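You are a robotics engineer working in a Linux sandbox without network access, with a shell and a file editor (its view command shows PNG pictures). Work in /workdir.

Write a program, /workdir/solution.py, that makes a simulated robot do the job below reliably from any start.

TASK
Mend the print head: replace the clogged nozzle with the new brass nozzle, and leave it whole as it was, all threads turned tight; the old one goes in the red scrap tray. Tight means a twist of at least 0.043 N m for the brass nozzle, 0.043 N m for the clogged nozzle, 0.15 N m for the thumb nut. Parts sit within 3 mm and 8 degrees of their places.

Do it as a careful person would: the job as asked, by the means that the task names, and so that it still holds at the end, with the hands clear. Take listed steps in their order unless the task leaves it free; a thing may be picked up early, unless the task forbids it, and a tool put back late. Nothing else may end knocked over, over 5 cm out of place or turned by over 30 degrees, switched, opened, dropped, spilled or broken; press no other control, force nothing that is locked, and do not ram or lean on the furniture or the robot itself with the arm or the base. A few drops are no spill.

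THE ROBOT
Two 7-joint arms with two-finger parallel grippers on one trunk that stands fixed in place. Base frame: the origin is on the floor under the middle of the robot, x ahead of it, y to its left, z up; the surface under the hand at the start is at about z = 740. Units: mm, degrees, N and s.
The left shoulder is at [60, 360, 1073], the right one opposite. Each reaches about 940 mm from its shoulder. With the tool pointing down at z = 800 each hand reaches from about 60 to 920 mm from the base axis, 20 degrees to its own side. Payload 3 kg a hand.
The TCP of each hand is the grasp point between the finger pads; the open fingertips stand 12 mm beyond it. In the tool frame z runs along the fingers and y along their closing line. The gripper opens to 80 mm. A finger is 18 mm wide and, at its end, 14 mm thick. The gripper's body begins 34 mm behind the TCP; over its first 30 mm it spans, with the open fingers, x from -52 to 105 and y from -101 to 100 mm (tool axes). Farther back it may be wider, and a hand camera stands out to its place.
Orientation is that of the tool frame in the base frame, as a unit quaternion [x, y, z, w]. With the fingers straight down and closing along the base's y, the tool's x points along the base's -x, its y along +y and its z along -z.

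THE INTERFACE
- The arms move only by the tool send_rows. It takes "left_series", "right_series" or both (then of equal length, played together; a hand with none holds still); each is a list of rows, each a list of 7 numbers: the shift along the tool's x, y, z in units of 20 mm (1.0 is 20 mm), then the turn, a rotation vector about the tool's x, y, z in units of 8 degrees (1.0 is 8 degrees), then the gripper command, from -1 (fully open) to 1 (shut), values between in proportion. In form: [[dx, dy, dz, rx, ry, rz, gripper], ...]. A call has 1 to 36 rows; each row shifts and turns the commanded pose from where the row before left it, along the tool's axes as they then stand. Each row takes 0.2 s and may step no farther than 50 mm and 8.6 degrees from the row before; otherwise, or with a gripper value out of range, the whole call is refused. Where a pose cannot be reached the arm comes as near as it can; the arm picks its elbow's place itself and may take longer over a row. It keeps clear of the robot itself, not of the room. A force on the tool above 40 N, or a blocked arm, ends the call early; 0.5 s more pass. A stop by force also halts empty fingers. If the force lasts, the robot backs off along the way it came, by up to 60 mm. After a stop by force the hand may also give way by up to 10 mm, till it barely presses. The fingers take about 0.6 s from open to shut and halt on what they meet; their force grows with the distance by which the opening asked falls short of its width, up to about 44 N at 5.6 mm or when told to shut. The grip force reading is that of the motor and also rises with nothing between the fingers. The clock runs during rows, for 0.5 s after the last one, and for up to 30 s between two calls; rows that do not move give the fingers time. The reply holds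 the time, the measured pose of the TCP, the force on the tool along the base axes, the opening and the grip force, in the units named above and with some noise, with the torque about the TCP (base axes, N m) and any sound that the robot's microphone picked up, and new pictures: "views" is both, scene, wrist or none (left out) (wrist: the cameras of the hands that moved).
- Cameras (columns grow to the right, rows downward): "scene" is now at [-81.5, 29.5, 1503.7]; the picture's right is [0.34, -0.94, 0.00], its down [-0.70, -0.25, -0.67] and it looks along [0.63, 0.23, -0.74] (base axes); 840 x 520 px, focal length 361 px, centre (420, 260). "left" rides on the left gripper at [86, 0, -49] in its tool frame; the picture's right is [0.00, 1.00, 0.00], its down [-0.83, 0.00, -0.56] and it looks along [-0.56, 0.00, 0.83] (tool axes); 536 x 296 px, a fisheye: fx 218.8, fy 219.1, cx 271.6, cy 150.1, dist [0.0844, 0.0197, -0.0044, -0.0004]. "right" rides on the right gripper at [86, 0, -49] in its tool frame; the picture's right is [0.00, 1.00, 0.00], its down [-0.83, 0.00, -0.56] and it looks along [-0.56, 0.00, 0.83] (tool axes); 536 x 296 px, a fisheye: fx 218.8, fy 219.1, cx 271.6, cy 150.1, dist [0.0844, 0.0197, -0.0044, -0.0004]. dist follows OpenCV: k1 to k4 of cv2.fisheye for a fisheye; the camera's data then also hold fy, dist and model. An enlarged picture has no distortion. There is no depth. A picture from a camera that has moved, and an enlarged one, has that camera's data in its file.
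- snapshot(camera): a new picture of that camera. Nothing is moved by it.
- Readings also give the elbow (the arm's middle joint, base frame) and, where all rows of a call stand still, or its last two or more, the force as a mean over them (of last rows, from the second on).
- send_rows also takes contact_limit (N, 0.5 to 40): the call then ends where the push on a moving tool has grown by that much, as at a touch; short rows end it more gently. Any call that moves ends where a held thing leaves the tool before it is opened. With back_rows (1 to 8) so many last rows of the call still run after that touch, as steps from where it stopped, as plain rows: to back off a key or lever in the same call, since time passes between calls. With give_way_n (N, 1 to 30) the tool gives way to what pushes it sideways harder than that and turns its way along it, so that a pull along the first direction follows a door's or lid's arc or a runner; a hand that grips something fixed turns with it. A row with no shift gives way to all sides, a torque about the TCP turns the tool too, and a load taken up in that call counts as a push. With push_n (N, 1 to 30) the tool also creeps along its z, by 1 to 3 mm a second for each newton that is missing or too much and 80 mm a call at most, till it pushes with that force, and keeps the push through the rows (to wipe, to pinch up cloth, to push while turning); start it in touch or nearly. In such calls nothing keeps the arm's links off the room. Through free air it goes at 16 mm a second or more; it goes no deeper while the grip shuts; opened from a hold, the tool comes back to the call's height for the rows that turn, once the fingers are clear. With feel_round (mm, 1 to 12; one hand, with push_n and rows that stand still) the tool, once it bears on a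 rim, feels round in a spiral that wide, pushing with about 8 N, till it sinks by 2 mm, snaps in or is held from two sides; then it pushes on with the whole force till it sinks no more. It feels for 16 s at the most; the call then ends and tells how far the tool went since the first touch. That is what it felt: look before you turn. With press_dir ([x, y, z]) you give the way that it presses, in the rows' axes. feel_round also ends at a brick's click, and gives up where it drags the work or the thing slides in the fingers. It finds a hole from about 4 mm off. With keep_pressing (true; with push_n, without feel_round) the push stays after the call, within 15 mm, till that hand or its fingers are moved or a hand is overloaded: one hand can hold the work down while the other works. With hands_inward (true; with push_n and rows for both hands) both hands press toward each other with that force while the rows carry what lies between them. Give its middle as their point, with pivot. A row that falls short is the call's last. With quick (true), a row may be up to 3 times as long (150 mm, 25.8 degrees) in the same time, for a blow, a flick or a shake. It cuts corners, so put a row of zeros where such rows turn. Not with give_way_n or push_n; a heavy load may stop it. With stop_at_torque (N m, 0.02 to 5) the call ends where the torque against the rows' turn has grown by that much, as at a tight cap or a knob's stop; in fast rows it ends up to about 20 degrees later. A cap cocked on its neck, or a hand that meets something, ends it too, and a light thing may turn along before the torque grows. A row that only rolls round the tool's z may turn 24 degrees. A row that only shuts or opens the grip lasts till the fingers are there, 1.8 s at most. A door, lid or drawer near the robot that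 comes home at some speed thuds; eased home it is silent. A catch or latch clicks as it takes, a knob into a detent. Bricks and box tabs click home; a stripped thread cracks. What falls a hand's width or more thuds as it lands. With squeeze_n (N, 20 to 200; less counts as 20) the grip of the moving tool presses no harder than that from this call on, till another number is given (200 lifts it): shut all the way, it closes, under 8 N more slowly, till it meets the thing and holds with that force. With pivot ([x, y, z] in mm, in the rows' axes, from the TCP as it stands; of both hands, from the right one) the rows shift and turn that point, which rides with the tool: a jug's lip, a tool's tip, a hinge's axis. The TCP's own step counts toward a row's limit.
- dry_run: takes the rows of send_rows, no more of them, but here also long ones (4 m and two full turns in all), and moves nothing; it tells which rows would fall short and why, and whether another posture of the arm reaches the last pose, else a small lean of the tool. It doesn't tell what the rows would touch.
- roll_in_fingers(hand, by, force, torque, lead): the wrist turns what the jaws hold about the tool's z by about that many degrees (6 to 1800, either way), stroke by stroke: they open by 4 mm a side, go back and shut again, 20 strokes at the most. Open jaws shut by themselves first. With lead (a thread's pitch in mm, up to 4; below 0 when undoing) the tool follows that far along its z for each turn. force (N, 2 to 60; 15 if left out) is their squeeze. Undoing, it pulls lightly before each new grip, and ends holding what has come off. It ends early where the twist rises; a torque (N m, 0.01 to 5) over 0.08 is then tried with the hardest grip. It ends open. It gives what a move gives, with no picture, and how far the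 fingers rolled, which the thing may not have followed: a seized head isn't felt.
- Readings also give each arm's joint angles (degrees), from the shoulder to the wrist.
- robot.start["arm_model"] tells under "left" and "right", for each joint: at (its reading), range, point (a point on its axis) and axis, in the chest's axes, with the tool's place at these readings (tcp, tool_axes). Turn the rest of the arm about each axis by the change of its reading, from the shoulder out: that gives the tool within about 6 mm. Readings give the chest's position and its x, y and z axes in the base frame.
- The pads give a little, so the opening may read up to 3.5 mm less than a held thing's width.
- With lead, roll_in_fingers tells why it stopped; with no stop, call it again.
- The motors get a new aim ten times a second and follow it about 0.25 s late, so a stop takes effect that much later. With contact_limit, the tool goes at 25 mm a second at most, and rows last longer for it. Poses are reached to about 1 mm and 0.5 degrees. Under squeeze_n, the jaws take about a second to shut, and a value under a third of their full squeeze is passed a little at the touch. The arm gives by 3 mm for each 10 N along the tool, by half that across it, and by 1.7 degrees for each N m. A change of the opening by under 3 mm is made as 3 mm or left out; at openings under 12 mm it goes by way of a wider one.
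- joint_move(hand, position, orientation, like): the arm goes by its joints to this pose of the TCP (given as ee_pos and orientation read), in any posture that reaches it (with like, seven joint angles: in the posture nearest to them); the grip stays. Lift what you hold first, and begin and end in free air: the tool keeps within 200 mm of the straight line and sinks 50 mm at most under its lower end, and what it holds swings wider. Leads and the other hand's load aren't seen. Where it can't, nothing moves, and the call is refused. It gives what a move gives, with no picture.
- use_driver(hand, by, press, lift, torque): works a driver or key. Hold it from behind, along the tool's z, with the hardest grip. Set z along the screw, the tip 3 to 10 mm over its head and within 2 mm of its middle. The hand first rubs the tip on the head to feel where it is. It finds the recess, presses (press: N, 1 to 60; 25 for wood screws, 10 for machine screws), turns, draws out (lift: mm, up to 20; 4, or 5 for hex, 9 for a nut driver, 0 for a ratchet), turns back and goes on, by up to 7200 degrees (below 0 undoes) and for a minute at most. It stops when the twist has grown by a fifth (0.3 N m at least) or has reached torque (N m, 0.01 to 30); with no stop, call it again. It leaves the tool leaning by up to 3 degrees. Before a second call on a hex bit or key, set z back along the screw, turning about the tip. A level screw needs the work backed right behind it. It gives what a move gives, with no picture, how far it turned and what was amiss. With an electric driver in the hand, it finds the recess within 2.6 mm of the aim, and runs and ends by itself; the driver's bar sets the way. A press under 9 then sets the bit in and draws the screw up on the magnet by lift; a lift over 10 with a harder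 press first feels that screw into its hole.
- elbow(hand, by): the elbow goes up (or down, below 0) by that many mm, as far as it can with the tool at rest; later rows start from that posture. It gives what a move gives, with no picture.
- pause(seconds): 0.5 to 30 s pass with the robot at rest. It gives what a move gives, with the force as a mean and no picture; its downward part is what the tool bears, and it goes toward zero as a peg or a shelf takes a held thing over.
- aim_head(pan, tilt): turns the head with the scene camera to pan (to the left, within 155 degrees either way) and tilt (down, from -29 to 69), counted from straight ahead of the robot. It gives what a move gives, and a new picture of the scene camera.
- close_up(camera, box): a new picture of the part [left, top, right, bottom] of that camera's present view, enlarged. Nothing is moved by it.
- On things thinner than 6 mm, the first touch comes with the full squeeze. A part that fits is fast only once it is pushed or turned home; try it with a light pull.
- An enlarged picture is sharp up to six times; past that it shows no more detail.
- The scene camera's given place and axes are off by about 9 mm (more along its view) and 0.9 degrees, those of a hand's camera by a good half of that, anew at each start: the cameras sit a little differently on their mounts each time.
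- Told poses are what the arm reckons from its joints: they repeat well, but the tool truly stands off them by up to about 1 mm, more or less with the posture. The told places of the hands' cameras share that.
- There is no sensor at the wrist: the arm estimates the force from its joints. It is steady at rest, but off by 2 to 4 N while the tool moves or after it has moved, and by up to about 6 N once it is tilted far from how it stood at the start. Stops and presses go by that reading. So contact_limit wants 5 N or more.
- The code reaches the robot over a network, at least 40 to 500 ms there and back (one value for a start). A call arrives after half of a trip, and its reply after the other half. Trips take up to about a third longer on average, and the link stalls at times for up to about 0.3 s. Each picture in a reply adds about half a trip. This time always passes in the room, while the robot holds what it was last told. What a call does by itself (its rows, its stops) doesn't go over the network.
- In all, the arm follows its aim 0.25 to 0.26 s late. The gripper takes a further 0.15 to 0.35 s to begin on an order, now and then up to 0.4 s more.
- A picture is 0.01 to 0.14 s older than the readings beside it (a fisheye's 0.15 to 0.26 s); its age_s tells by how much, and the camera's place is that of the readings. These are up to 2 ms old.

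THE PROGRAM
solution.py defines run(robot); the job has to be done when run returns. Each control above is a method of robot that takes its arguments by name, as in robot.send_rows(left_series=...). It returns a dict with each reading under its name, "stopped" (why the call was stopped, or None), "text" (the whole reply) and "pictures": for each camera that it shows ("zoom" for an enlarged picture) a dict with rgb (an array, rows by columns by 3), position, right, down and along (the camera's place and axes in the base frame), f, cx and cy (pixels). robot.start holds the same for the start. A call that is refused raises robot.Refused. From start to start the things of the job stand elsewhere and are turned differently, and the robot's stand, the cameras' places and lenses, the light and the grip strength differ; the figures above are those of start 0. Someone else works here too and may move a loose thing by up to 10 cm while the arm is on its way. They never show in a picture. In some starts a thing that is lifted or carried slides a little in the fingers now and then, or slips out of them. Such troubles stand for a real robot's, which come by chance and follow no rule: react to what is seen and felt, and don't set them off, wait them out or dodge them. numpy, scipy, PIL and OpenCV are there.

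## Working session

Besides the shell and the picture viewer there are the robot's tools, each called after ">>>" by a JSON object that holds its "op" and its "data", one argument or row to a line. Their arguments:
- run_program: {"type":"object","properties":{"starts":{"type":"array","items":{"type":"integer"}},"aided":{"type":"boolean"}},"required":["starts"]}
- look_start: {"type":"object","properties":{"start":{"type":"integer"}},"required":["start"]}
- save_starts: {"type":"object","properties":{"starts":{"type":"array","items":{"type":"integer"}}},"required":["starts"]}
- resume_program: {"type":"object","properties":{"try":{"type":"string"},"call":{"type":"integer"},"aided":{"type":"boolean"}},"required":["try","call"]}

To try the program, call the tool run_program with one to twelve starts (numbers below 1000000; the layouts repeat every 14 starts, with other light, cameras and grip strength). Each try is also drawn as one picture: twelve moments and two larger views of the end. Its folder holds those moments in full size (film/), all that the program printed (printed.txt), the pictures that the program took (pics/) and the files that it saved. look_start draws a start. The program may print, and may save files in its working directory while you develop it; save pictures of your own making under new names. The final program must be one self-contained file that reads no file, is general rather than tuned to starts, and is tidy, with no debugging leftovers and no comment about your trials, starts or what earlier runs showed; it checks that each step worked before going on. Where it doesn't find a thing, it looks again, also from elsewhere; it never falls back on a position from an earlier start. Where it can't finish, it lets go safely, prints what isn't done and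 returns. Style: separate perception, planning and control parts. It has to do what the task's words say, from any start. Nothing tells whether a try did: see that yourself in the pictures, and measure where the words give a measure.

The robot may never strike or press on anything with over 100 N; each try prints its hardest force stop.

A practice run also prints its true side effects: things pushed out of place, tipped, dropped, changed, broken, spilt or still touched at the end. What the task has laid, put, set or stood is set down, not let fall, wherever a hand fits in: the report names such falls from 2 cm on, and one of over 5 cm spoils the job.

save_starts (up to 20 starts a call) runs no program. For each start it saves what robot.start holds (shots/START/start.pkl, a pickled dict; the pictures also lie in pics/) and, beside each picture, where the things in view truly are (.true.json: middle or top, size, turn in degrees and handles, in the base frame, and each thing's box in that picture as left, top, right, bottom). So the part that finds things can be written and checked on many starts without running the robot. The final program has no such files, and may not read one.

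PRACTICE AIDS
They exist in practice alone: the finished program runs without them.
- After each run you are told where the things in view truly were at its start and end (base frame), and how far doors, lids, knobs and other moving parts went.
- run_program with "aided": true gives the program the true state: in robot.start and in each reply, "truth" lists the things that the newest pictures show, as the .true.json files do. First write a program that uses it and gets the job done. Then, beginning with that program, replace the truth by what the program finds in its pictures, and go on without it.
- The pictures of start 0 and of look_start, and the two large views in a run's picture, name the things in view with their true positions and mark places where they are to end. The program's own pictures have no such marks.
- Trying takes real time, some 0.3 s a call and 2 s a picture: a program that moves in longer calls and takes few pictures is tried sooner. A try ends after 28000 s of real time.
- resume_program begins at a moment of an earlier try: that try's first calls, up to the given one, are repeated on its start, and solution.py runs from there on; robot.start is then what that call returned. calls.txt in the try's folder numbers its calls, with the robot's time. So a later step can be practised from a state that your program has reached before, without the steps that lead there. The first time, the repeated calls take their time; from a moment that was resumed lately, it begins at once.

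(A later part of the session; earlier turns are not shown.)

```bash
cd /workdir && ls && wc -l src/*.py && cat src/a_head.py
```

```text
__pycache__
build.sh
dev
pics
runs
shots
solution.py
src
start0
  233 src/a_head.py
  393 src/b_percep.py
  387 src/c_plan.py
  204 src/d_ctrl.py
  396 src/e_job.py
 1613 total
"""Replace the clogged nozzle of the print head and put the head together again.

Lengths are in mm and angles in degrees. A pose is a 4 x 4 matrix, in the base frame unless said otherwise.
The file has five parts: geometry, perception, planning, control, and the job itself.
"""
import itertools
from dataclasses import dataclass, field, replace
from functools import lru_cache, partial

import cv2
import numpy as np
from scipy.spatial.transform import Rotation

# ======================================================================================================================
# GEOMETRY: poses, and the shapes of the things
# ======================================================================================================================

UP = np.array([0.0, 0.0, 1.0])
TABLE_HEIGHT = 740.0        # roughly; it is measured at the print head
inv = np.linalg.inv


def shift(x=0.0, y=0.0, z=0.0):
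    pose = np.eye(4)
    pose[:3, 3] = x, y, z
    return pose


def turn(x=0.0, y=0.0, z=0.0):
    """The pose of a rotation vector."""
    pose = np.eye(4)
    pose[:3, :3] = cv2.Rodrigues(np.radians([float(x), float(y), float(z)]))[0]
    return pose


def turn_of(pose):
    return Rotation.from_matrix(pose[:3, :3]).as_rotvec(degrees=True)


def nudge(step):
    """The pose of three shifts and three turns."""
    return shift(*step[:3]) @ turn(*step[3:6])


def moved(pose, points):
    return np.asarray(points, float) @ pose[:3, :3].T + pose[:3, 3]


def at(pose):
    return pose[:3, 3].copy()


def put_at(pose, position):
    return shift(*(position - at(pose))) @ pose


def length(vector):
    return float(np.linalg.norm(vector))


def azimuth(vector):
    return float(np.degrees(np.arctan2(vector[1], vector[0])))


def heading(angle):
    return np.array([np.cos(np.radians(angle)), np.sin(np.radians(angle)), 0.0])


def angle_between(a, b):
    return float(np.degrees(np.arccos(np.clip(a @ b / length(a) / length(b), -1, 1))))


def is_near(first, last, distance, angle):
    return length(at(first) - at(last)) < distance and length(turn_of(inv(first) @ last)) < angle


def disc(radius, z, x=0.0, y=0.0, corners=40):
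    angles = np.linspace(0, 2 * np.pi, corners, endpoint=False)
    return np.c_[x + radius * np.cos(angles), y + radius * np.sin(angles), np.full(corners, float(z))]


def drum(radius, bottom, top, x=0.0, y=0.0):
    return np.vstack([disc(radius, bottom, x, y), disc(radius, top, x, y)])


def box(xs, ys, zs):
    return np.array(list(itertools.product(xs, ys, zs)), float)


@dataclass
class Colour:
    """A colour, in terms of the logarithms of red, green and blue."""
    cue: tuple                  # weights whose sum is higher on this colour than beside it
    redness: tuple = (-9, 9)    # the range of red less green
    yellowness: tuple = (-9, 9)     # of green less blue
    brightness: tuple = (0, 9)      # of green
    mirrors: bool = False           # whether it may take on the colours of what is near it

    def covers(self, tones):
        red, green, blue = np.moveaxis(tones, -1, 0)
        tests = ((red - green, self.redness), (green - blue, self.yellowness), (green, self.brightness))
        return np.all([(value > low) & (value < high) for value, (low, high) in tests], axis=0)


TEAL = Colour((-0.7, 0.7, 0), redness=(-9, -0.1), yellowness=(-0.15, 0.4))
RED = Colour((0.45, -0.9, 0.45), redness=(0.6, 9))
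BLUE = Colour((-0.7, 0, 0.7), redness=(-9, 0.05), yellowness=(-9, -0.15))
ORANGE = Colour((0.8, -0.2, -0.6), redness=(0.33, 0.9), yellowness=(0.4, 9))
BRASS = Colour((0, 1, -1), redness=(0.1, 0.7), yellowness=(0.6, 9))
GREY = Colour((-0.7, -0.3, 1), redness=(-0.15, 0.3), yellowness=(-0.15, 0.3))
STEEL = replace(GREY, mirrors=True)
WHITE = Colour((-0.4, 0, 0.8), redness=(-0.15, 0.2), yellowness=(-0.15, 0.24), brightness=(4.7, 9))
DARK = Colour((-0.33, -0.34, -0.33), redness=(-0.2, 0.6), brightness=(0, 4.15))
WOOD = Colour((0, 1.3, -1), redness=(-0.06, 0.45), yellowness=(0.12, 0.75), brightness=(4.0, 9))


@dataclass
class Patch:
    """A region of one colour: a union of convex pieces, each given by its corners."""
    colour: Colour
    pieces: list
    facing: int = 0     # +1 or -1 for a flat mark that shows only from above or from below


@dataclass(eq=False)
class Kind:
    """A thing's look, and how it rests on the table. Its z axis points up when it is in use."""
    name: str
    shape: list                 # patches, those in front first; the first one's colour is what catches the eye
    middle: tuple               # the middle of that colour, and where the jaws take the thing
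    radius: float               # about the radius of that colour, and half of what the jaws take
    rests: list                 # (pose at the table's origin, the yaws that look different)
    solids: list = None         # boxes (pose, xs, ys, zs) to keep clear of; the bounding box if left out
    spins: tuple = (0,)         # the turns about its axis that look different and do not matter
    seat: np.ndarray = None     # its pose on the print head
    grip: float = 0.0           # the TCP's height in its frame, for a grip from above
    squeeze: float = 200.0      # N
    entry: float = 0.0          # how far above its seat it is clear of what it sits on
    thread: float = 0.0         # how far above its seat the thread starts
    torque: float = 0.0         # N m, to tighten it with
    corners: np.ndarray = field(init=False)

    def __post_init__(self):
        self.corners = np.vstack([piece for patch in self.shape for piece in patch.pieces])
        if self.solids is None:
            self.solids = [(np.eye(4), *np.c_[self.corners.min(axis=0), self.corners.max(axis=0)])]


ANY_YAW, ONE_YAW = range(0, 360, 15), (0,)
PITCH = 0.8


def lying(radius, middle):
    """A round part on its side, its top toward x."""
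    return shift(z=radius) @ turn(y=90) @ shift(z=-middle)


def overturned(height):
    return shift(z=height) @ turn(x=180)


def upright_boxes(*spans):
    return [(np.eye(4), *span) for span in spans]


def nozzle_kind(name, colour):
    head = [drum(6.4, 20.1, 28.9), np.vstack([drum(3.05, 28.9, 32.7), disc(0.7, 37)])]
    return Kind(name, [Patch(colour, head), Patch(STEEL, [drum(2.2, 0, 20.1)])], (0, 0, 24.5), 6.5,
                [(lying(6.5, 24.5), ANY_YAW)], seat=shift(z=80), grip=35.3, entry=20, thread=6, torque=0.06)


NEW_NOZZLE, OLD_NOZZLE = nozzle_kind("brass nozzle", BRASS), nozzle_kind("clogged nozzle", DARK)
NUT = Kind("thumb nut",
           [Patch(RED, [drum(11.4, 6.8, 17.1), drum(7.1, 0, 6.8),
                        *(drum(4.27, 6.8, 17.1, *8.36 * heading(a)[:2])[::2] for a in range(0, 360, 45))]),
            Patch(Colour((-0.5, 1, -0.5)), [disc(4.7, 17.1)], 1), Patch(DARK, [disc(2.75, 17.1)], 1),
            Patch(DARK, [disc(2.75, 0)], -1)],
           (0, 0, 11.7), 12.7, [(np.eye(4), (0, 15, 30)), (overturned(17.1), (0, 15, 30)), (lying(12, 11.7), ANY_YAW)],
           spins=(0, 15, -15), seat=shift(48, 0, 103.9), grip=23.8, entry=10.5, thread=5, torque=0.23)
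SOCK = Kind("silicone sock",
            [Patch(BLUE, [np.vstack([drum(11, 0, 22.8), disc(10.4, 23.4)])]),
             Patch(DARK, [disc(4.0, 23.4)], 1), Patch(DARK, [disc(7.7, 0.8)], -1)],
            (0, 0, 11.7), 11, [(np.eye(4), ONE_YAW), (overturned(23.4), ONE_YAW), (lying(11, 11.7), ANY_YAW)],
            seat=shift(z=88.4), grip=21.6, squeeze=20, entry=29)
DUCT = Kind("fan duct",
            [Patch(TEAL, [np.vstack([drum(24.75, 0, 15.9), disc(24.25, 16.5)]),
                          drum(9.5, 0, 14.25, x=-42), box((-42, 0), (-8.2, 8.2), (0, 13.4)),
                          drum(9.9, 0, 5.7, x=48), box((0, 48), (-7.5, 7.5), (0, 5.7))]),
             Patch(Colour((0, -0.8, 0.4)), [disc(7.8, 16.5)], 1), Patch(DARK, [disc(3.2, 14.25, x=-42)], 1)],
            (0, 0, 8), 25, [(np.eye(4), ANY_YAW), (overturned(16.5), ANY_YAW)],
            upright_boxes(((-24, 24), (-24, 24), (0, 16.5)), ((-52, 0), (-10, 10), (0, 14.3)), ((0, 58), (-10, 10), (0, 6))),
            seat=shift(z=98), grip=15.5, entry=19)
TRAY_FLOOR = 4.0
TRAY = Kind("red scrap tray",
            [Patch(RED, [np.vstack([disc(5, z, a * x, b * y, 16) for a in (-1, 1) for b in (-1, 1)
                                    for x, y, z in ((50.4, 35.5, 0), (54.6, 39.6, 23))])])],
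            (0, 0, 12), 48, [(np.eye(4), range(0, 180, 10))],
            upright_boxes(*(((-60, 60), ys, (0, 23)) for ys in ((-45, -39), (39, 45))),
                          *((xs, (-45, 45), (0, 23)) for xs in ((-60, -54), (54, 60)))))
HOLDER = Kind("holder", [Patch(GREY, [drum(14, 0, 24), box((-29, 29), (-7.5, 7.5), (0, 4))])],
              (0, 0, 12), 15, [(np.eye(4), range(0, 180, 15))],
              upright_boxes(((-14, 14), (-14, 14), (0, 25)), ((-29, 29), (-8, 8), (0, 8))))
LEAFLET = Kind("leaflet", [Patch(WHITE, [np.array([(x, y, z) for x, z in ((0, 0), (137, 264)) for y in (-210, 210)], float)])],
               (68, 0, 132), 140, [(np.eye(4), range(-88, 89, 8))], [(turn(y=27), (-5, 150), (-218, 218), (0, 302))])

# The print head's frame lies on the table under the nozzle; x runs toward the stud and y toward the fan.
HEAD = Kind("print head",
            [Patch(TEAL, [moved(DUCT.seat, piece) for piece in DUCT.shape[0].pieces]),
             Patch(RED, [drum(12, 110, 121, x=48)]),
             Patch(ORANGE, [box((-65.5, 65.5), (-33, 33), (0, 4)), box((-80, 80), (-7, 7), (0, 4))])],
            (0, 0, 108), 24, [(np.eye(4), ANY_YAW)],
            upright_boxes(((-66, 66), (-33, 33), (0, 4)), ((-80, 80), (-7, 7), (0, 8)), ((-52, 52), (-29, 29), (0, 17)),
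                          ((-57, 57), (-21, 21), (0, 48)), ((-16, 16), (-24, 26), (46, 78)),
                          ((-12, 12), (-12, 12), (48, 89)), ((-7, 7), (-7, 7), (88, 100)),
                          ((-61, -21), (-8, 8), (48, 90)), ((-56, -28), (-8, 8), (90, 98)), ((-45, -39), (-3, 3), (98, 106)),
                          ((40, 56), (-8, 8), (48, 98)), ((45, 51), (-3, 3), (98, 114))))

CAMERA_ON_TOOL = np.array([85.9, 0.0, -48.2])
FINGERTIP = 12.0


def pad_pieces(opening):
    """The two black finger pads, in the tool's frame."""
    profile = ((9.4, -5.7, 8.9), (9.4, 8.6, 8.9), (5.5, 11.5, 8.9), (-5.5, 11.5, 8.9), (-9, 8.6, 8.9), (-9, -5.7, 8))
    return [np.array([(x, side * (opening / 2 + y), z) for x, z, back in profile for y in (0.2, back)])
            for side in (-1, 1)]


def hand_pieces(opening):
    """All that the hand's camera sees of its own hand, in the tool's frame."""
    fingers = [np.vstack([box((-11, 11), side * (opening / 2 + np.array(ys)), (z,)) for ys, z in levels])
               for side in (-1, 1) for levels in ((((8, 15), 9), ((8, 15), -6)), (((8, 18), -6), ((8, 28), -34)))]
    return [*pad_pieces(opening), *fingers, box((-22, 22), (-101, 101), (-50, -34))]
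```

```bash
cd /workdir && cat src/b_percep.py
```

```text
# ======================================================================================================================
# PERCEPTION: shapes are fitted to the colour edges of pictures
# ======================================================================================================================

def camera_pose(picture):
    pose = np.eye(4)
    pose[:3] = np.array([picture[key] for key in ("right", "down", "along", "position")]).T
    return pose


def zoom_box(picture, point, zoom):
    """The part of a camera's plain picture to enlarge, round a point given in the camera's frame."""
    off_axis = np.arctan2(length(point[:2]), point[2])
    if "dist" in picture:
        radius = off_axis * np.polyval([*picture["dist"][::-1], 1], off_axis ** 2)
    else:
        radius = np.tan(min(off_axis, 1.4))
    pixel = (picture["cx"], picture["cy"]) + picture["f"] * radius * point[:2] / max(length(point[:2]), 1e-6)
    size = np.array(picture["rgb"].shape[1::-1])
    half = size / zoom / 2
    pixel = np.clip(pixel, half, size - half)
    return np.r_[pixel - half, pixel + half].tolist()


class View:
    """An undistorted picture and where it was taken from. A hand's view also knows its tool and jaws."""

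    def __init__(self, picture, tool=None, opening=None, mount=np.zeros(6)):
        self.rgb = picture["rgb"]
        self.tones = cv2.GaussianBlur(np.log(self.rgb.astype(np.float32) + 14), (0, 0), 0.8)
        self.size = np.array(self.rgb.shape[1::-1])
        self.focal, self.centre = picture["f"], np.array([picture["cx"], picture["cy"]])
        self.told = camera_pose(picture)
        if tool is not None:
            self.told[:3, 3] = moved(tool, CAMERA_ON_TOOL)
        self.tool, self.opening = tool, opening
        self.eye = self.eye_for(mount)

    def eye_for(self, mount):
        """The camera's pose, given its error of shift and turn along the tool's axes."""
        pivot = put_at(np.eye(4) if self.tool is None else self.tool, at(self.told))
        return pivot @ nudge(mount) @ inv(pivot) @ self.told

    def pixels(self, points):
        """The pixels of points given in the camera's frame."""
        return self.centre + self.focal * points[..., :2] / np.maximum(points[..., 2:], 1)

    def project(self, points):
        return self.pixels(moved(inv(self.eye), points))

    def on_level(self, pixel, z):
        ray = self.eye[:3, :3] @ np.r_[(pixel - self.centre) / self.focal, 1]
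        return at(self.eye) + ray * (z - self.eye[2, 3]) / min(ray[2], -1e-3)

    def shows(self, pixels, margin=0):
        return np.all((pixels >= margin) & (pixels <= self.size - 1 - margin), axis=-1)

    def mask(self, pieces):
        """The pixels covered by convex pieces given in the camera's frame."""
        mask = np.zeros(self.rgb.shape[:2], np.uint8)
        for piece in pieces:
            hull = cv2.convexHull(np.clip(self.pixels(piece), -2e4, 2e4).astype(np.float32))
            cv2.fillConvexPoly(mask, np.round(hull * 8).astype(np.int32), 1, shift=3)
        return mask

    def hidden(self, others=()):
        """The pixels covered by the camera's own hand and by other pieces, given in the base frame."""
        own = [] if self.tool is None else [moved(self.tool, piece) for piece in hand_pieces(self.opening)]
        return self.mask([moved(inv(self.eye), piece) for piece in [*own, *others]])


def sample(image, pixels):
    pixels = np.asarray(pixels, np.float32)
    grid = pixels.reshape(len(pixels), -1, 2)
    values = cv2.remap(image, grid[..., 0], grid[..., 1], cv2.INTER_LINEAR, borderMode=cv2.BORDER_REPLICATE)
    return values.reshape(pixels.shape[:-1] + image.shape[2:])


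def outline(view, shape, seen, hidden, spacing=4):
    """Points on the visible outline of a shape whose pose in the camera's frame is seen; their normals and cues;
    and which of them belong to flat marks."""
    found, in_front = [np.zeros((0, 9))], np.zeros_like(hidden)
    for patch in shape:
        if patch.facing * (inv(seen)[2, 3] - patch.pieces[0][0, 2]) < 0.2 * abs(patch.facing) * length(at(seen)):
            continue
        pieces = [moved(seen, piece) for piece in patch.pieces]
        inside = view.mask(pieces)
        if not patch.facing:
            inside = in_front = inside | in_front
        for local, piece in zip(patch.pieces, pieces):
            pixels = view.pixels(piece)
            hull = cv2.convexHull(pixels.astype(np.float32), returnPoints=False)[:, 0]
            sides = pixels[np.roll(hull, -1)] - pixels[hull]
            spans = np.linalg.norm(sides, axis=1) + 1e-6
            ends = np.cumsum(spans)
            along = np.arange(0, ends[-1], max(spacing, ends[-1] / 400))
            side = np.searchsorted(ends, along)
            share = 1 - (ends[side] - along) / spans[side]
            points = local[hull[side]] + share[:, None] * (local[np.roll(hull, -1)[side]] - local[hull[side]])
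            normals = sides[side, ::-1] * (1, -1) / spans[side, None]
            here = view.pixels(moved(seen, points))
            keep = view.shows(here, 5) & (sample(inside, here + 2 * normals) == 0)
            keep &= (sample(hidden, here + 3 * normals) == 0) & (sample(hidden, here - 3 * normals) == 0)
            found.append(np.c_[points, normals, np.tile((*patch.colour.cue, patch.facing), (len(points), 1))][keep])
    found = np.vstack(found)
    return found[:, :3], found[:, 3:5], found[:, 5:8], found[:, 8] != 0


def edge_offsets(view, pixels, normals, cues, reach):
    """How far along each normal the cue falls most steeply, and how steeply."""
    steps = np.arange(-reach - 2, reach + 2.1, 0.5)
    levels = np.einsum("nmc,nc->nm", sample(view.tones, pixels[:, None] + steps[:, None] * normals[:, None]), cues)
    fall, steps = levels[:, :-4] - levels[:, 4:], steps[2:-2]
    favoured = np.sqrt(np.maximum(fall, 0)) * np.exp(-0.5 * (steps / reach) ** 2)
    favoured[:, 1:-1] *= (fall[:, 1:-1] >= fall[:, :-2]) & (fall[:, 1:-1] >= fall[:, 2:])
    best, rows = favoured[:, 1:-1].argmax(axis=1) + 1, np.arange(len(pixels))
    before, peak, after = (fall[rows, best + k] for k in (-1, 0, 1))
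    fine = np.clip(0.25 * (after - before) / np.maximum(2 * peak - before - after, 1e-6), -0.25, 0.25)
    return steps[best] + fine, np.where(favoured[rows, best] > 0, peak, 0)


@dataclass
class Sight:
    """A shape in a view; seen(parameters) gives the shape's pose in the camera's frame."""
    view: View
    shape: list
    seen: object
    hidden: np.ndarray


@dataclass
class Match:
    """The outline of a sight, and the edges next to it."""
    sight: Sight
    points: np.ndarray
    normals: np.ndarray
    marks: np.ndarray
    goals: np.ndarray       # where each edge lies along its normal
    trusts: np.ndarray

    @classmethod
    def of(cls, sight, values, reach):
        points, normals, cues, marks = outline(sight.view, sight.shape, sight.seen(values), sight.hidden)
        if len(points) < 12:
            return cls(sight, points[:0], normals[:0], marks[:0], np.zeros(0), np.zeros(0))
        pixels = sight.view.pixels(moved(sight.seen(values), points))
        offsets, steepness = edge_offsets(sight.view, pixels, normals, cues, reach)
        return cls(sight, points, normals, marks, np.sum(pixels * normals, axis=1) + offsets,
                   np.clip((steepness - 0.04) / 0.12, 0, 1))

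    def misses(self, values):
        return np.sum(self.sight.view.pixels(moved(self.sight.seen(values), self.points)) * self.normals, axis=1) - self.goals

    def share(self, values):
        """How much of the outline lies on edges. The marks, which tell top from bottom, have a fixed part in that."""
        hits = (np.abs(self.misses(values)) < 1.6) & (self.trusts > 0.25)
        marks = hits[self.marks].mean() if self.marks.any() else 1
        return hits[~self.marks].sum() / max(np.sum(~self.marks), 12) * (0.65 + 0.35 * marks)


def fit(sights, spreads, start=None, reaches=(14, 9, 5, 3, 3)):
    """The parameters, each near zero within its spread, that lay the outlines on edges; and each sight's share that do."""
    spreads = np.asarray(spreads, float)
    free = np.flatnonzero(spreads)
    values = np.zeros(len(spreads)) if start is None else np.array(start, float)
    for reach in reaches:
        matches = [Match.of(sight, values, reach) for sight in sights]
        base, *nearby = (np.concatenate([match.misses(trial) for match in matches])
                         for trial in (values, *values + 0.02 * np.eye(len(values))[free]))
        slopes, trusts = (np.array(nearby) - base).T / 0.02, np.concatenate([match.trusts for match in matches])
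        step = np.zeros(len(free))
        for scale in np.geomspace(reach, max(0.7, reach / 6), 6):
            weights = trusts / (1 + ((base + slopes @ step) / scale) ** 2) ** 2 / 4
            normal = slopes.T @ (weights[:, None] * slopes) + np.diag(spreads[free] ** -2)
            step = -np.linalg.solve(normal, slopes.T @ (weights * base) + values[free] / spreads[free] ** 2)
        values[free] += step
    return values, np.array([match.share(values) for match in matches])


def slide(view, shape, seen, hidden, reach):
    """Slide the shape across the picture, by up to reach pixels, to where its outline meets the most edges."""
    points, normals, cues, _ = outline(view, shape, seen, hidden)
    if len(points) < 12:
        return 0.0, seen
    points, normals, cues = (part[::1 + len(points) // 90] for part in (points, normals, cues))
    stride = max(1.5, reach / 12)
    steps = np.arange(-reach, reach + 0.1, stride)
    shifts = np.array(list(itertools.product(steps, steps)))
    pixels, across = view.pixels(moved(seen, points))[:, None] + shifts, 1.3 * stride * normals[:, None]
    fall = sample(view.tones, pixels - across) - sample(view.tones, pixels + across)
    scores = np.clip(np.einsum("nmc,nc->nm", fall, cues), -0.1, 0.35).mean(axis=0)
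    depth = moved(seen, points)[:, 2].mean()
    return scores.max(), shift(*shifts[scores.argmax()] * depth / view.focal) @ seen


def rim(mask, width):
    """The pixels just outside a mask."""
    return cv2.dilate(mask, np.ones((2 * width + 1,) * 2)) > cv2.dilate(mask, np.ones((3, 3)))


def colour_match(view, shape, seen, hidden):
    """From 0 to 1: whether the shape's solid patches have their colours, and the first one's ends at its outline.

    A patch that mirrors has no colour of its own; it only has to differ from what is beside it."""
    masks = [view.mask([moved(seen, piece) for piece in patch.pieces]) for patch in shape if not patch.facing]
    width = int(0.1 * np.sqrt(masks[0].sum())) + 2

    def share(test, region):
        tones = view.tones[region & (hidden == 0)]
        return test(tones).mean() if len(tones) > 8 else 0.5

    corners = view.pixels(moved(seen, np.vstack(shape[0].pieces)))
    in_sight = view.shows(corners).mean() * np.sum(masks[0] > hidden) / max(masks[0].sum(), 1)
    match = min(1, in_sight / 0.3) * min(1, 1.3 - 1.3 * share(shape[0].colour.covers, rim(masks[0], width)))
    in_front = np.zeros_like(hidden)
    for patch, mask in zip(shape, masks):
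        test = patch.colour.covers
        if patch.colour.mirrors:
            test = partial(stand_out, view.tones[rim(mask, width) > (in_front | hidden)])
        match *= min(1, share(test, mask > in_front) / 0.5)
        in_front |= mask
    return match


def stand_out(ground, tones):
    """Which tones are unlike those of the ground."""
    if len(ground) < 8:
        return np.ones(len(tones))
    ground = ground[::1 + len(ground) // 60]
    return np.quantile(np.linalg.norm(tones[:, None] - ground, axis=2), QQ, axis=1) > TH


QQ, TH = 0.2, 0.1
SURE = 0.4      # the quality from which a fit is believed
MOUNT_SPREAD = (5, 5, 5, 0.35, 0.35, 0.35)
ON_TABLE = (15, 15, 0.3, 0.2, 0.2, 20)


def refine(view, kind, pose, spreads=ON_TABLE, others=(), axes=np.eye(4), reach=3.0):
    """Fit a pose that is right to about reach mm. The spreads are along the given axes. Returns quality and pose."""
    pivot = put_at(axes, moved(pose, kind.middle))
    seen = inv(view.eye) @ pivot
    sight = Sight(view, kind.shape, lambda step: seen @ nudge(step) @ inv(pivot) @ pose, view.hidden(others))
    first = int(np.clip(reach * view.focal / max(seen[2, 3], 1), 4, 40))
    step, shares = fit([sight], spreads, reaches=np.geomspace(first, 3, 5).round().tolist() + [3])
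    quality = shares[0] * colour_match(view, kind.shape, sight.seen(step), sight.hidden)
    return quality, view.eye @ sight.seen(step)


def best(hits):
    """The best of some (quality, result)s; of none, one of no quality."""
    return max(hits, key=lambda hit: hit[0], default=(0.0, None))


def blobs(view, kind, level, hidden):
    """Pixels that stand out in the kind's colour at the kind's size, the plainest first."""
    distance = length(view.on_level(view.size / 2, level) - at(view.eye))
    size = kind.radius * view.focal / min(distance, 1500)
    shrink = max(1.0, size / 6)
    coloured = (kind.shape[0].colour.covers(view.tones) & (hidden == 0)).astype(np.float32)
    coloured = cv2.resize(coloured, None, fx=1 / shrink, fy=1 / shrink, interpolation=cv2.INTER_AREA)
    near, wide = (cv2.GaussianBlur(coloured, (0, 0), share * size / shrink, borderType=cv2.BORDER_CONSTANT)
                  for share in (0.6, 1.6))
    contrast = near - wide
    peaks = np.argwhere((contrast >= cv2.dilate(contrast, np.ones((7, 7)))) & (contrast > 0.1))
    return (peaks[np.argsort(-contrast[tuple(peaks.T)]), ::-1] + 0.5) * shrink - 0.5


def search(view, kind, table, allowed=lambda point: True, others=(), tries=5):
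    """Where a thing rests in the view: a list of (quality, pose), the best first."""
    hidden, found = view.hidden(others), []
    level = table + moved(kind.rests[0][0], kind.middle)[2]
    pixels = [pixel for pixel in blobs(view, kind, level, hidden)[:60] if allowed(view.on_level(pixel, level))]
    for pixel in pixels[:tries]:
        for rest, yaws in kind.rests:
            height = table + moved(rest, kind.middle)[2]
            spot = view.on_level(pixel, height)
            reach = 0.5 * kind.radius * view.focal / length(spot - at(view.eye))
            guesses = []
            for yaw in yaws:
                pose = turn(z=azimuth(spot - at(view.eye)) + yaw) @ rest
                pose = shift(*(spot - moved(pose, kind.middle))) @ pose
                score, seen = slide(view, kind.shape, inv(view.eye) @ pose, hidden, reach)
                there = view.on_level(view.pixels(moved(seen, kind.middle)), height)
                guesses.append((score, shift(*(there - spot)) @ pose))
            for _, guess in sorted(guesses, key=lambda guess: -guess[0])[:2]:
                quality, pose = refine(view, kind, guess, others=others, reach=0.25 * kind.radius)
                if 0.05 < quality < 0.6:
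                    quality, pose = refine(view, kind, pose, others=others, reach=0.2 * kind.radius)
                found.append((quality, pose))
    return sorted(found, key=lambda hit: -hit[0])


def in_hand(view, kind, held):
    """The pose of a held thing in the tool's frame, and whether it is seen to sit at the angle it was taken at.

    One camera can hardly tell a shift along its ray, so the pose is kept unless the thing has plainly slid or swung."""
    jaws = view.tool @ np.diag([1, min(1, view.opening / (2 * kind.radius)) if kind is SOCK else 1, 1, 1])
    middle = moved(held, kind.middle)

    def fitted(slid, swung=0, give=0):
        guess = shift(*middle) @ nudge((0, 0, slid, 0, swung, 0)) @ shift(*-middle) @ held
        spreads = (0.1 * give, 0.5, 3, 0.5, 3 * give, {NUT: 8, DUCT: 3}.get(kind, 0.7))
        quality, pose = best([refine(view, kind, jaws @ guess @ turn(z=spin), spreads, axes=view.tool, reach=4) for spin in kind.spins])
        pose = inv(jaws) @ pose
        return quality, put_at(turn(*turn_of(pose)), at(pose))

    quality, pose = fitted(0)
    if quality < 0.6:
        quality, pose = best([(quality + 0.1, pose), fitted(5), fitted(-5)])
    if quality < 0.55 or kind is DUCT:
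        loose = best([fitted(slid, swung, 1) for slid in (0, 5, -5) for swung in (0, 12, -12, 25, -25)])
        if loose[0] > max(SURE, quality + 0.15) and angle_between(loose[1][:3, 2], held[:3, 2]) > 4:
            return loose[1], False
    if quality < SURE:
        return held, False
    slid = (moved(pose, kind.middle) - middle)[2]
    return shift(z=-slid * (abs(slid) < 1.5)) @ pose, True


def on_seat(view, kind, seat):
    """How far above its seat a part is, and the quality."""
    results = [refine(view, kind, seat @ shift(z=height) @ turn(z=yaw), (0.4, 0.4, 3, 0.4, 0.4, 15 * (kind is NUT) + 0.5))
               for height in np.arange(0, kind.entry + 1, 3) for yaw in kind.spins]
    quality, pose = best(results)
    return (inv(seat) @ pose)[2, 3], quality


def calibrate_on_pads(view):
    """The error of a hand camera's mount, from where it sees the finger pads; and how well they fit."""
    sight = pad_sight(view)
    middle = moved(inv(view.told), at(view.tool))
    results = []
    for depth in (-10, -5, 0, 5, 10):
        seen = shift(*middle * depth / length(middle)) @ inv(view.told) @ view.tool
        seen = slide(view, sight.shape, seen, sight.hidden, 0.15 * view.focal)[1]
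        start = np.r_[at(inv(seen)) - CAMERA_ON_TOOL, 0, 0, 0]
        mount, shares = fit([sight], MOUNT_SPREAD, start)
        results.append((shares[0], mount))
    return best(results)[::-1]


def pad_sight(view):
    return Sight(view, [Patch(DARK, pad_pieces(view.opening))], lambda values: inv(view.eye_for(values[:6])) @ view.tool,
                 np.zeros(view.rgb.shape[:2], np.uint8))


def calibrate_on_head(pad_view, views, mount, head):
    """The mount's error, the print head's pose and the nut's yaw on it, from views all round; and the worst fit."""
    def sights(values):
        result = [pad_sight(pad_view)]
        nut = [moved(head @ nudge(values[6:12]) @ NUT.seat, drum(13.5, 0, 17.5))]
        for view in views:
            def seen(values, view=view):
                return inv(view.eye_for(values[:6])) @ head @ nudge(values[6:12])

            view.eye = view.eye_for(values[:6])
            result += [Sight(view, DUCT.shape, lambda v, seen=seen: seen(v) @ DUCT.seat, view.hidden(nut)),
                       Sight(view, NUT.shape, lambda v, seen=seen: seen(v) @ NUT.seat @ turn(z=v[12]), view.hidden())]
        return result

    spreads = (*MOUNT_SPREAD, 10, 10, 10, 0, 0, 5, 30)
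    values = np.r_[mount, np.zeros(7)]
    values = fit(sights(values), spreads, values, reaches=(30, 20, 12, 8))[0]
    values, shares = max((fit(sights(values), spreads, np.r_[values[:12], yaw], reaches=(6, 4, 3, 3)) for yaw in (-15, 0, 15)),
                         key=lambda result: result[1].sum())
    return values[:6], head @ nudge(values[6:12]), values[12], np.median(shares[1::2])


class TableMap:
    """The table from above, drawn from one view: how far its top goes, and where it is bare."""
    CELL, HALF = 4, 130     # mm, and cells to each side

    def __init__(self, view, frame):
        self.frame = frame
        ring = np.round(view.project(moved(frame, disc(110, 0, corners=120))))
        warmth, woody = view.tones @ np.float32(WOOD.cue), WOOD.covers(view.tones) & (view.hidden() == 0)
        usual = np.median(sample(warmth, ring)[sample(woody.astype(np.uint8), ring) > 0])
        wood = cv2.morphologyEx((woody & (warmth > usual - 0.22)).astype(np.uint8), cv2.MORPH_CLOSE, np.ones((5, 5)))
        labels = cv2.connectedComponents(cv2.morphologyEx(wood, cv2.MORPH_OPEN, np.ones((7, 7))))[1]
        near = sample(labels.astype(np.float32), ring).astype(int)
        stretch = np.argwhere(labels == np.bincount(near[near > 0], minlength=1).argmax())[:, ::-1]
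        top = cv2.fillConvexPoly(np.zeros_like(wood), cv2.convexHull(stretch.astype(np.int32)), 1)
        x, y = np.meshgrid(*[self.CELL * np.arange(-self.HALF, self.HALF + 1)] * 2)
        pixels = view.project(moved(frame, np.dstack([x, y, 0 * x])))
        self.top = (sample(top, pixels) | ~view.shows(pixels) | (y < 0)).astype(np.uint8)
        self.bare = self.CELL * cv2.distanceTransform(sample(wood & top, pixels) * view.shows(pixels), cv2.DIST_L2, 3)

    def read(self, layer, points):
        cells = np.clip(np.round(moved(inv(self.frame), points) / self.CELL + self.HALF), 0, 2 * self.HALF).astype(int)
        return layer[cells[..., 1], cells[..., 0]]
```

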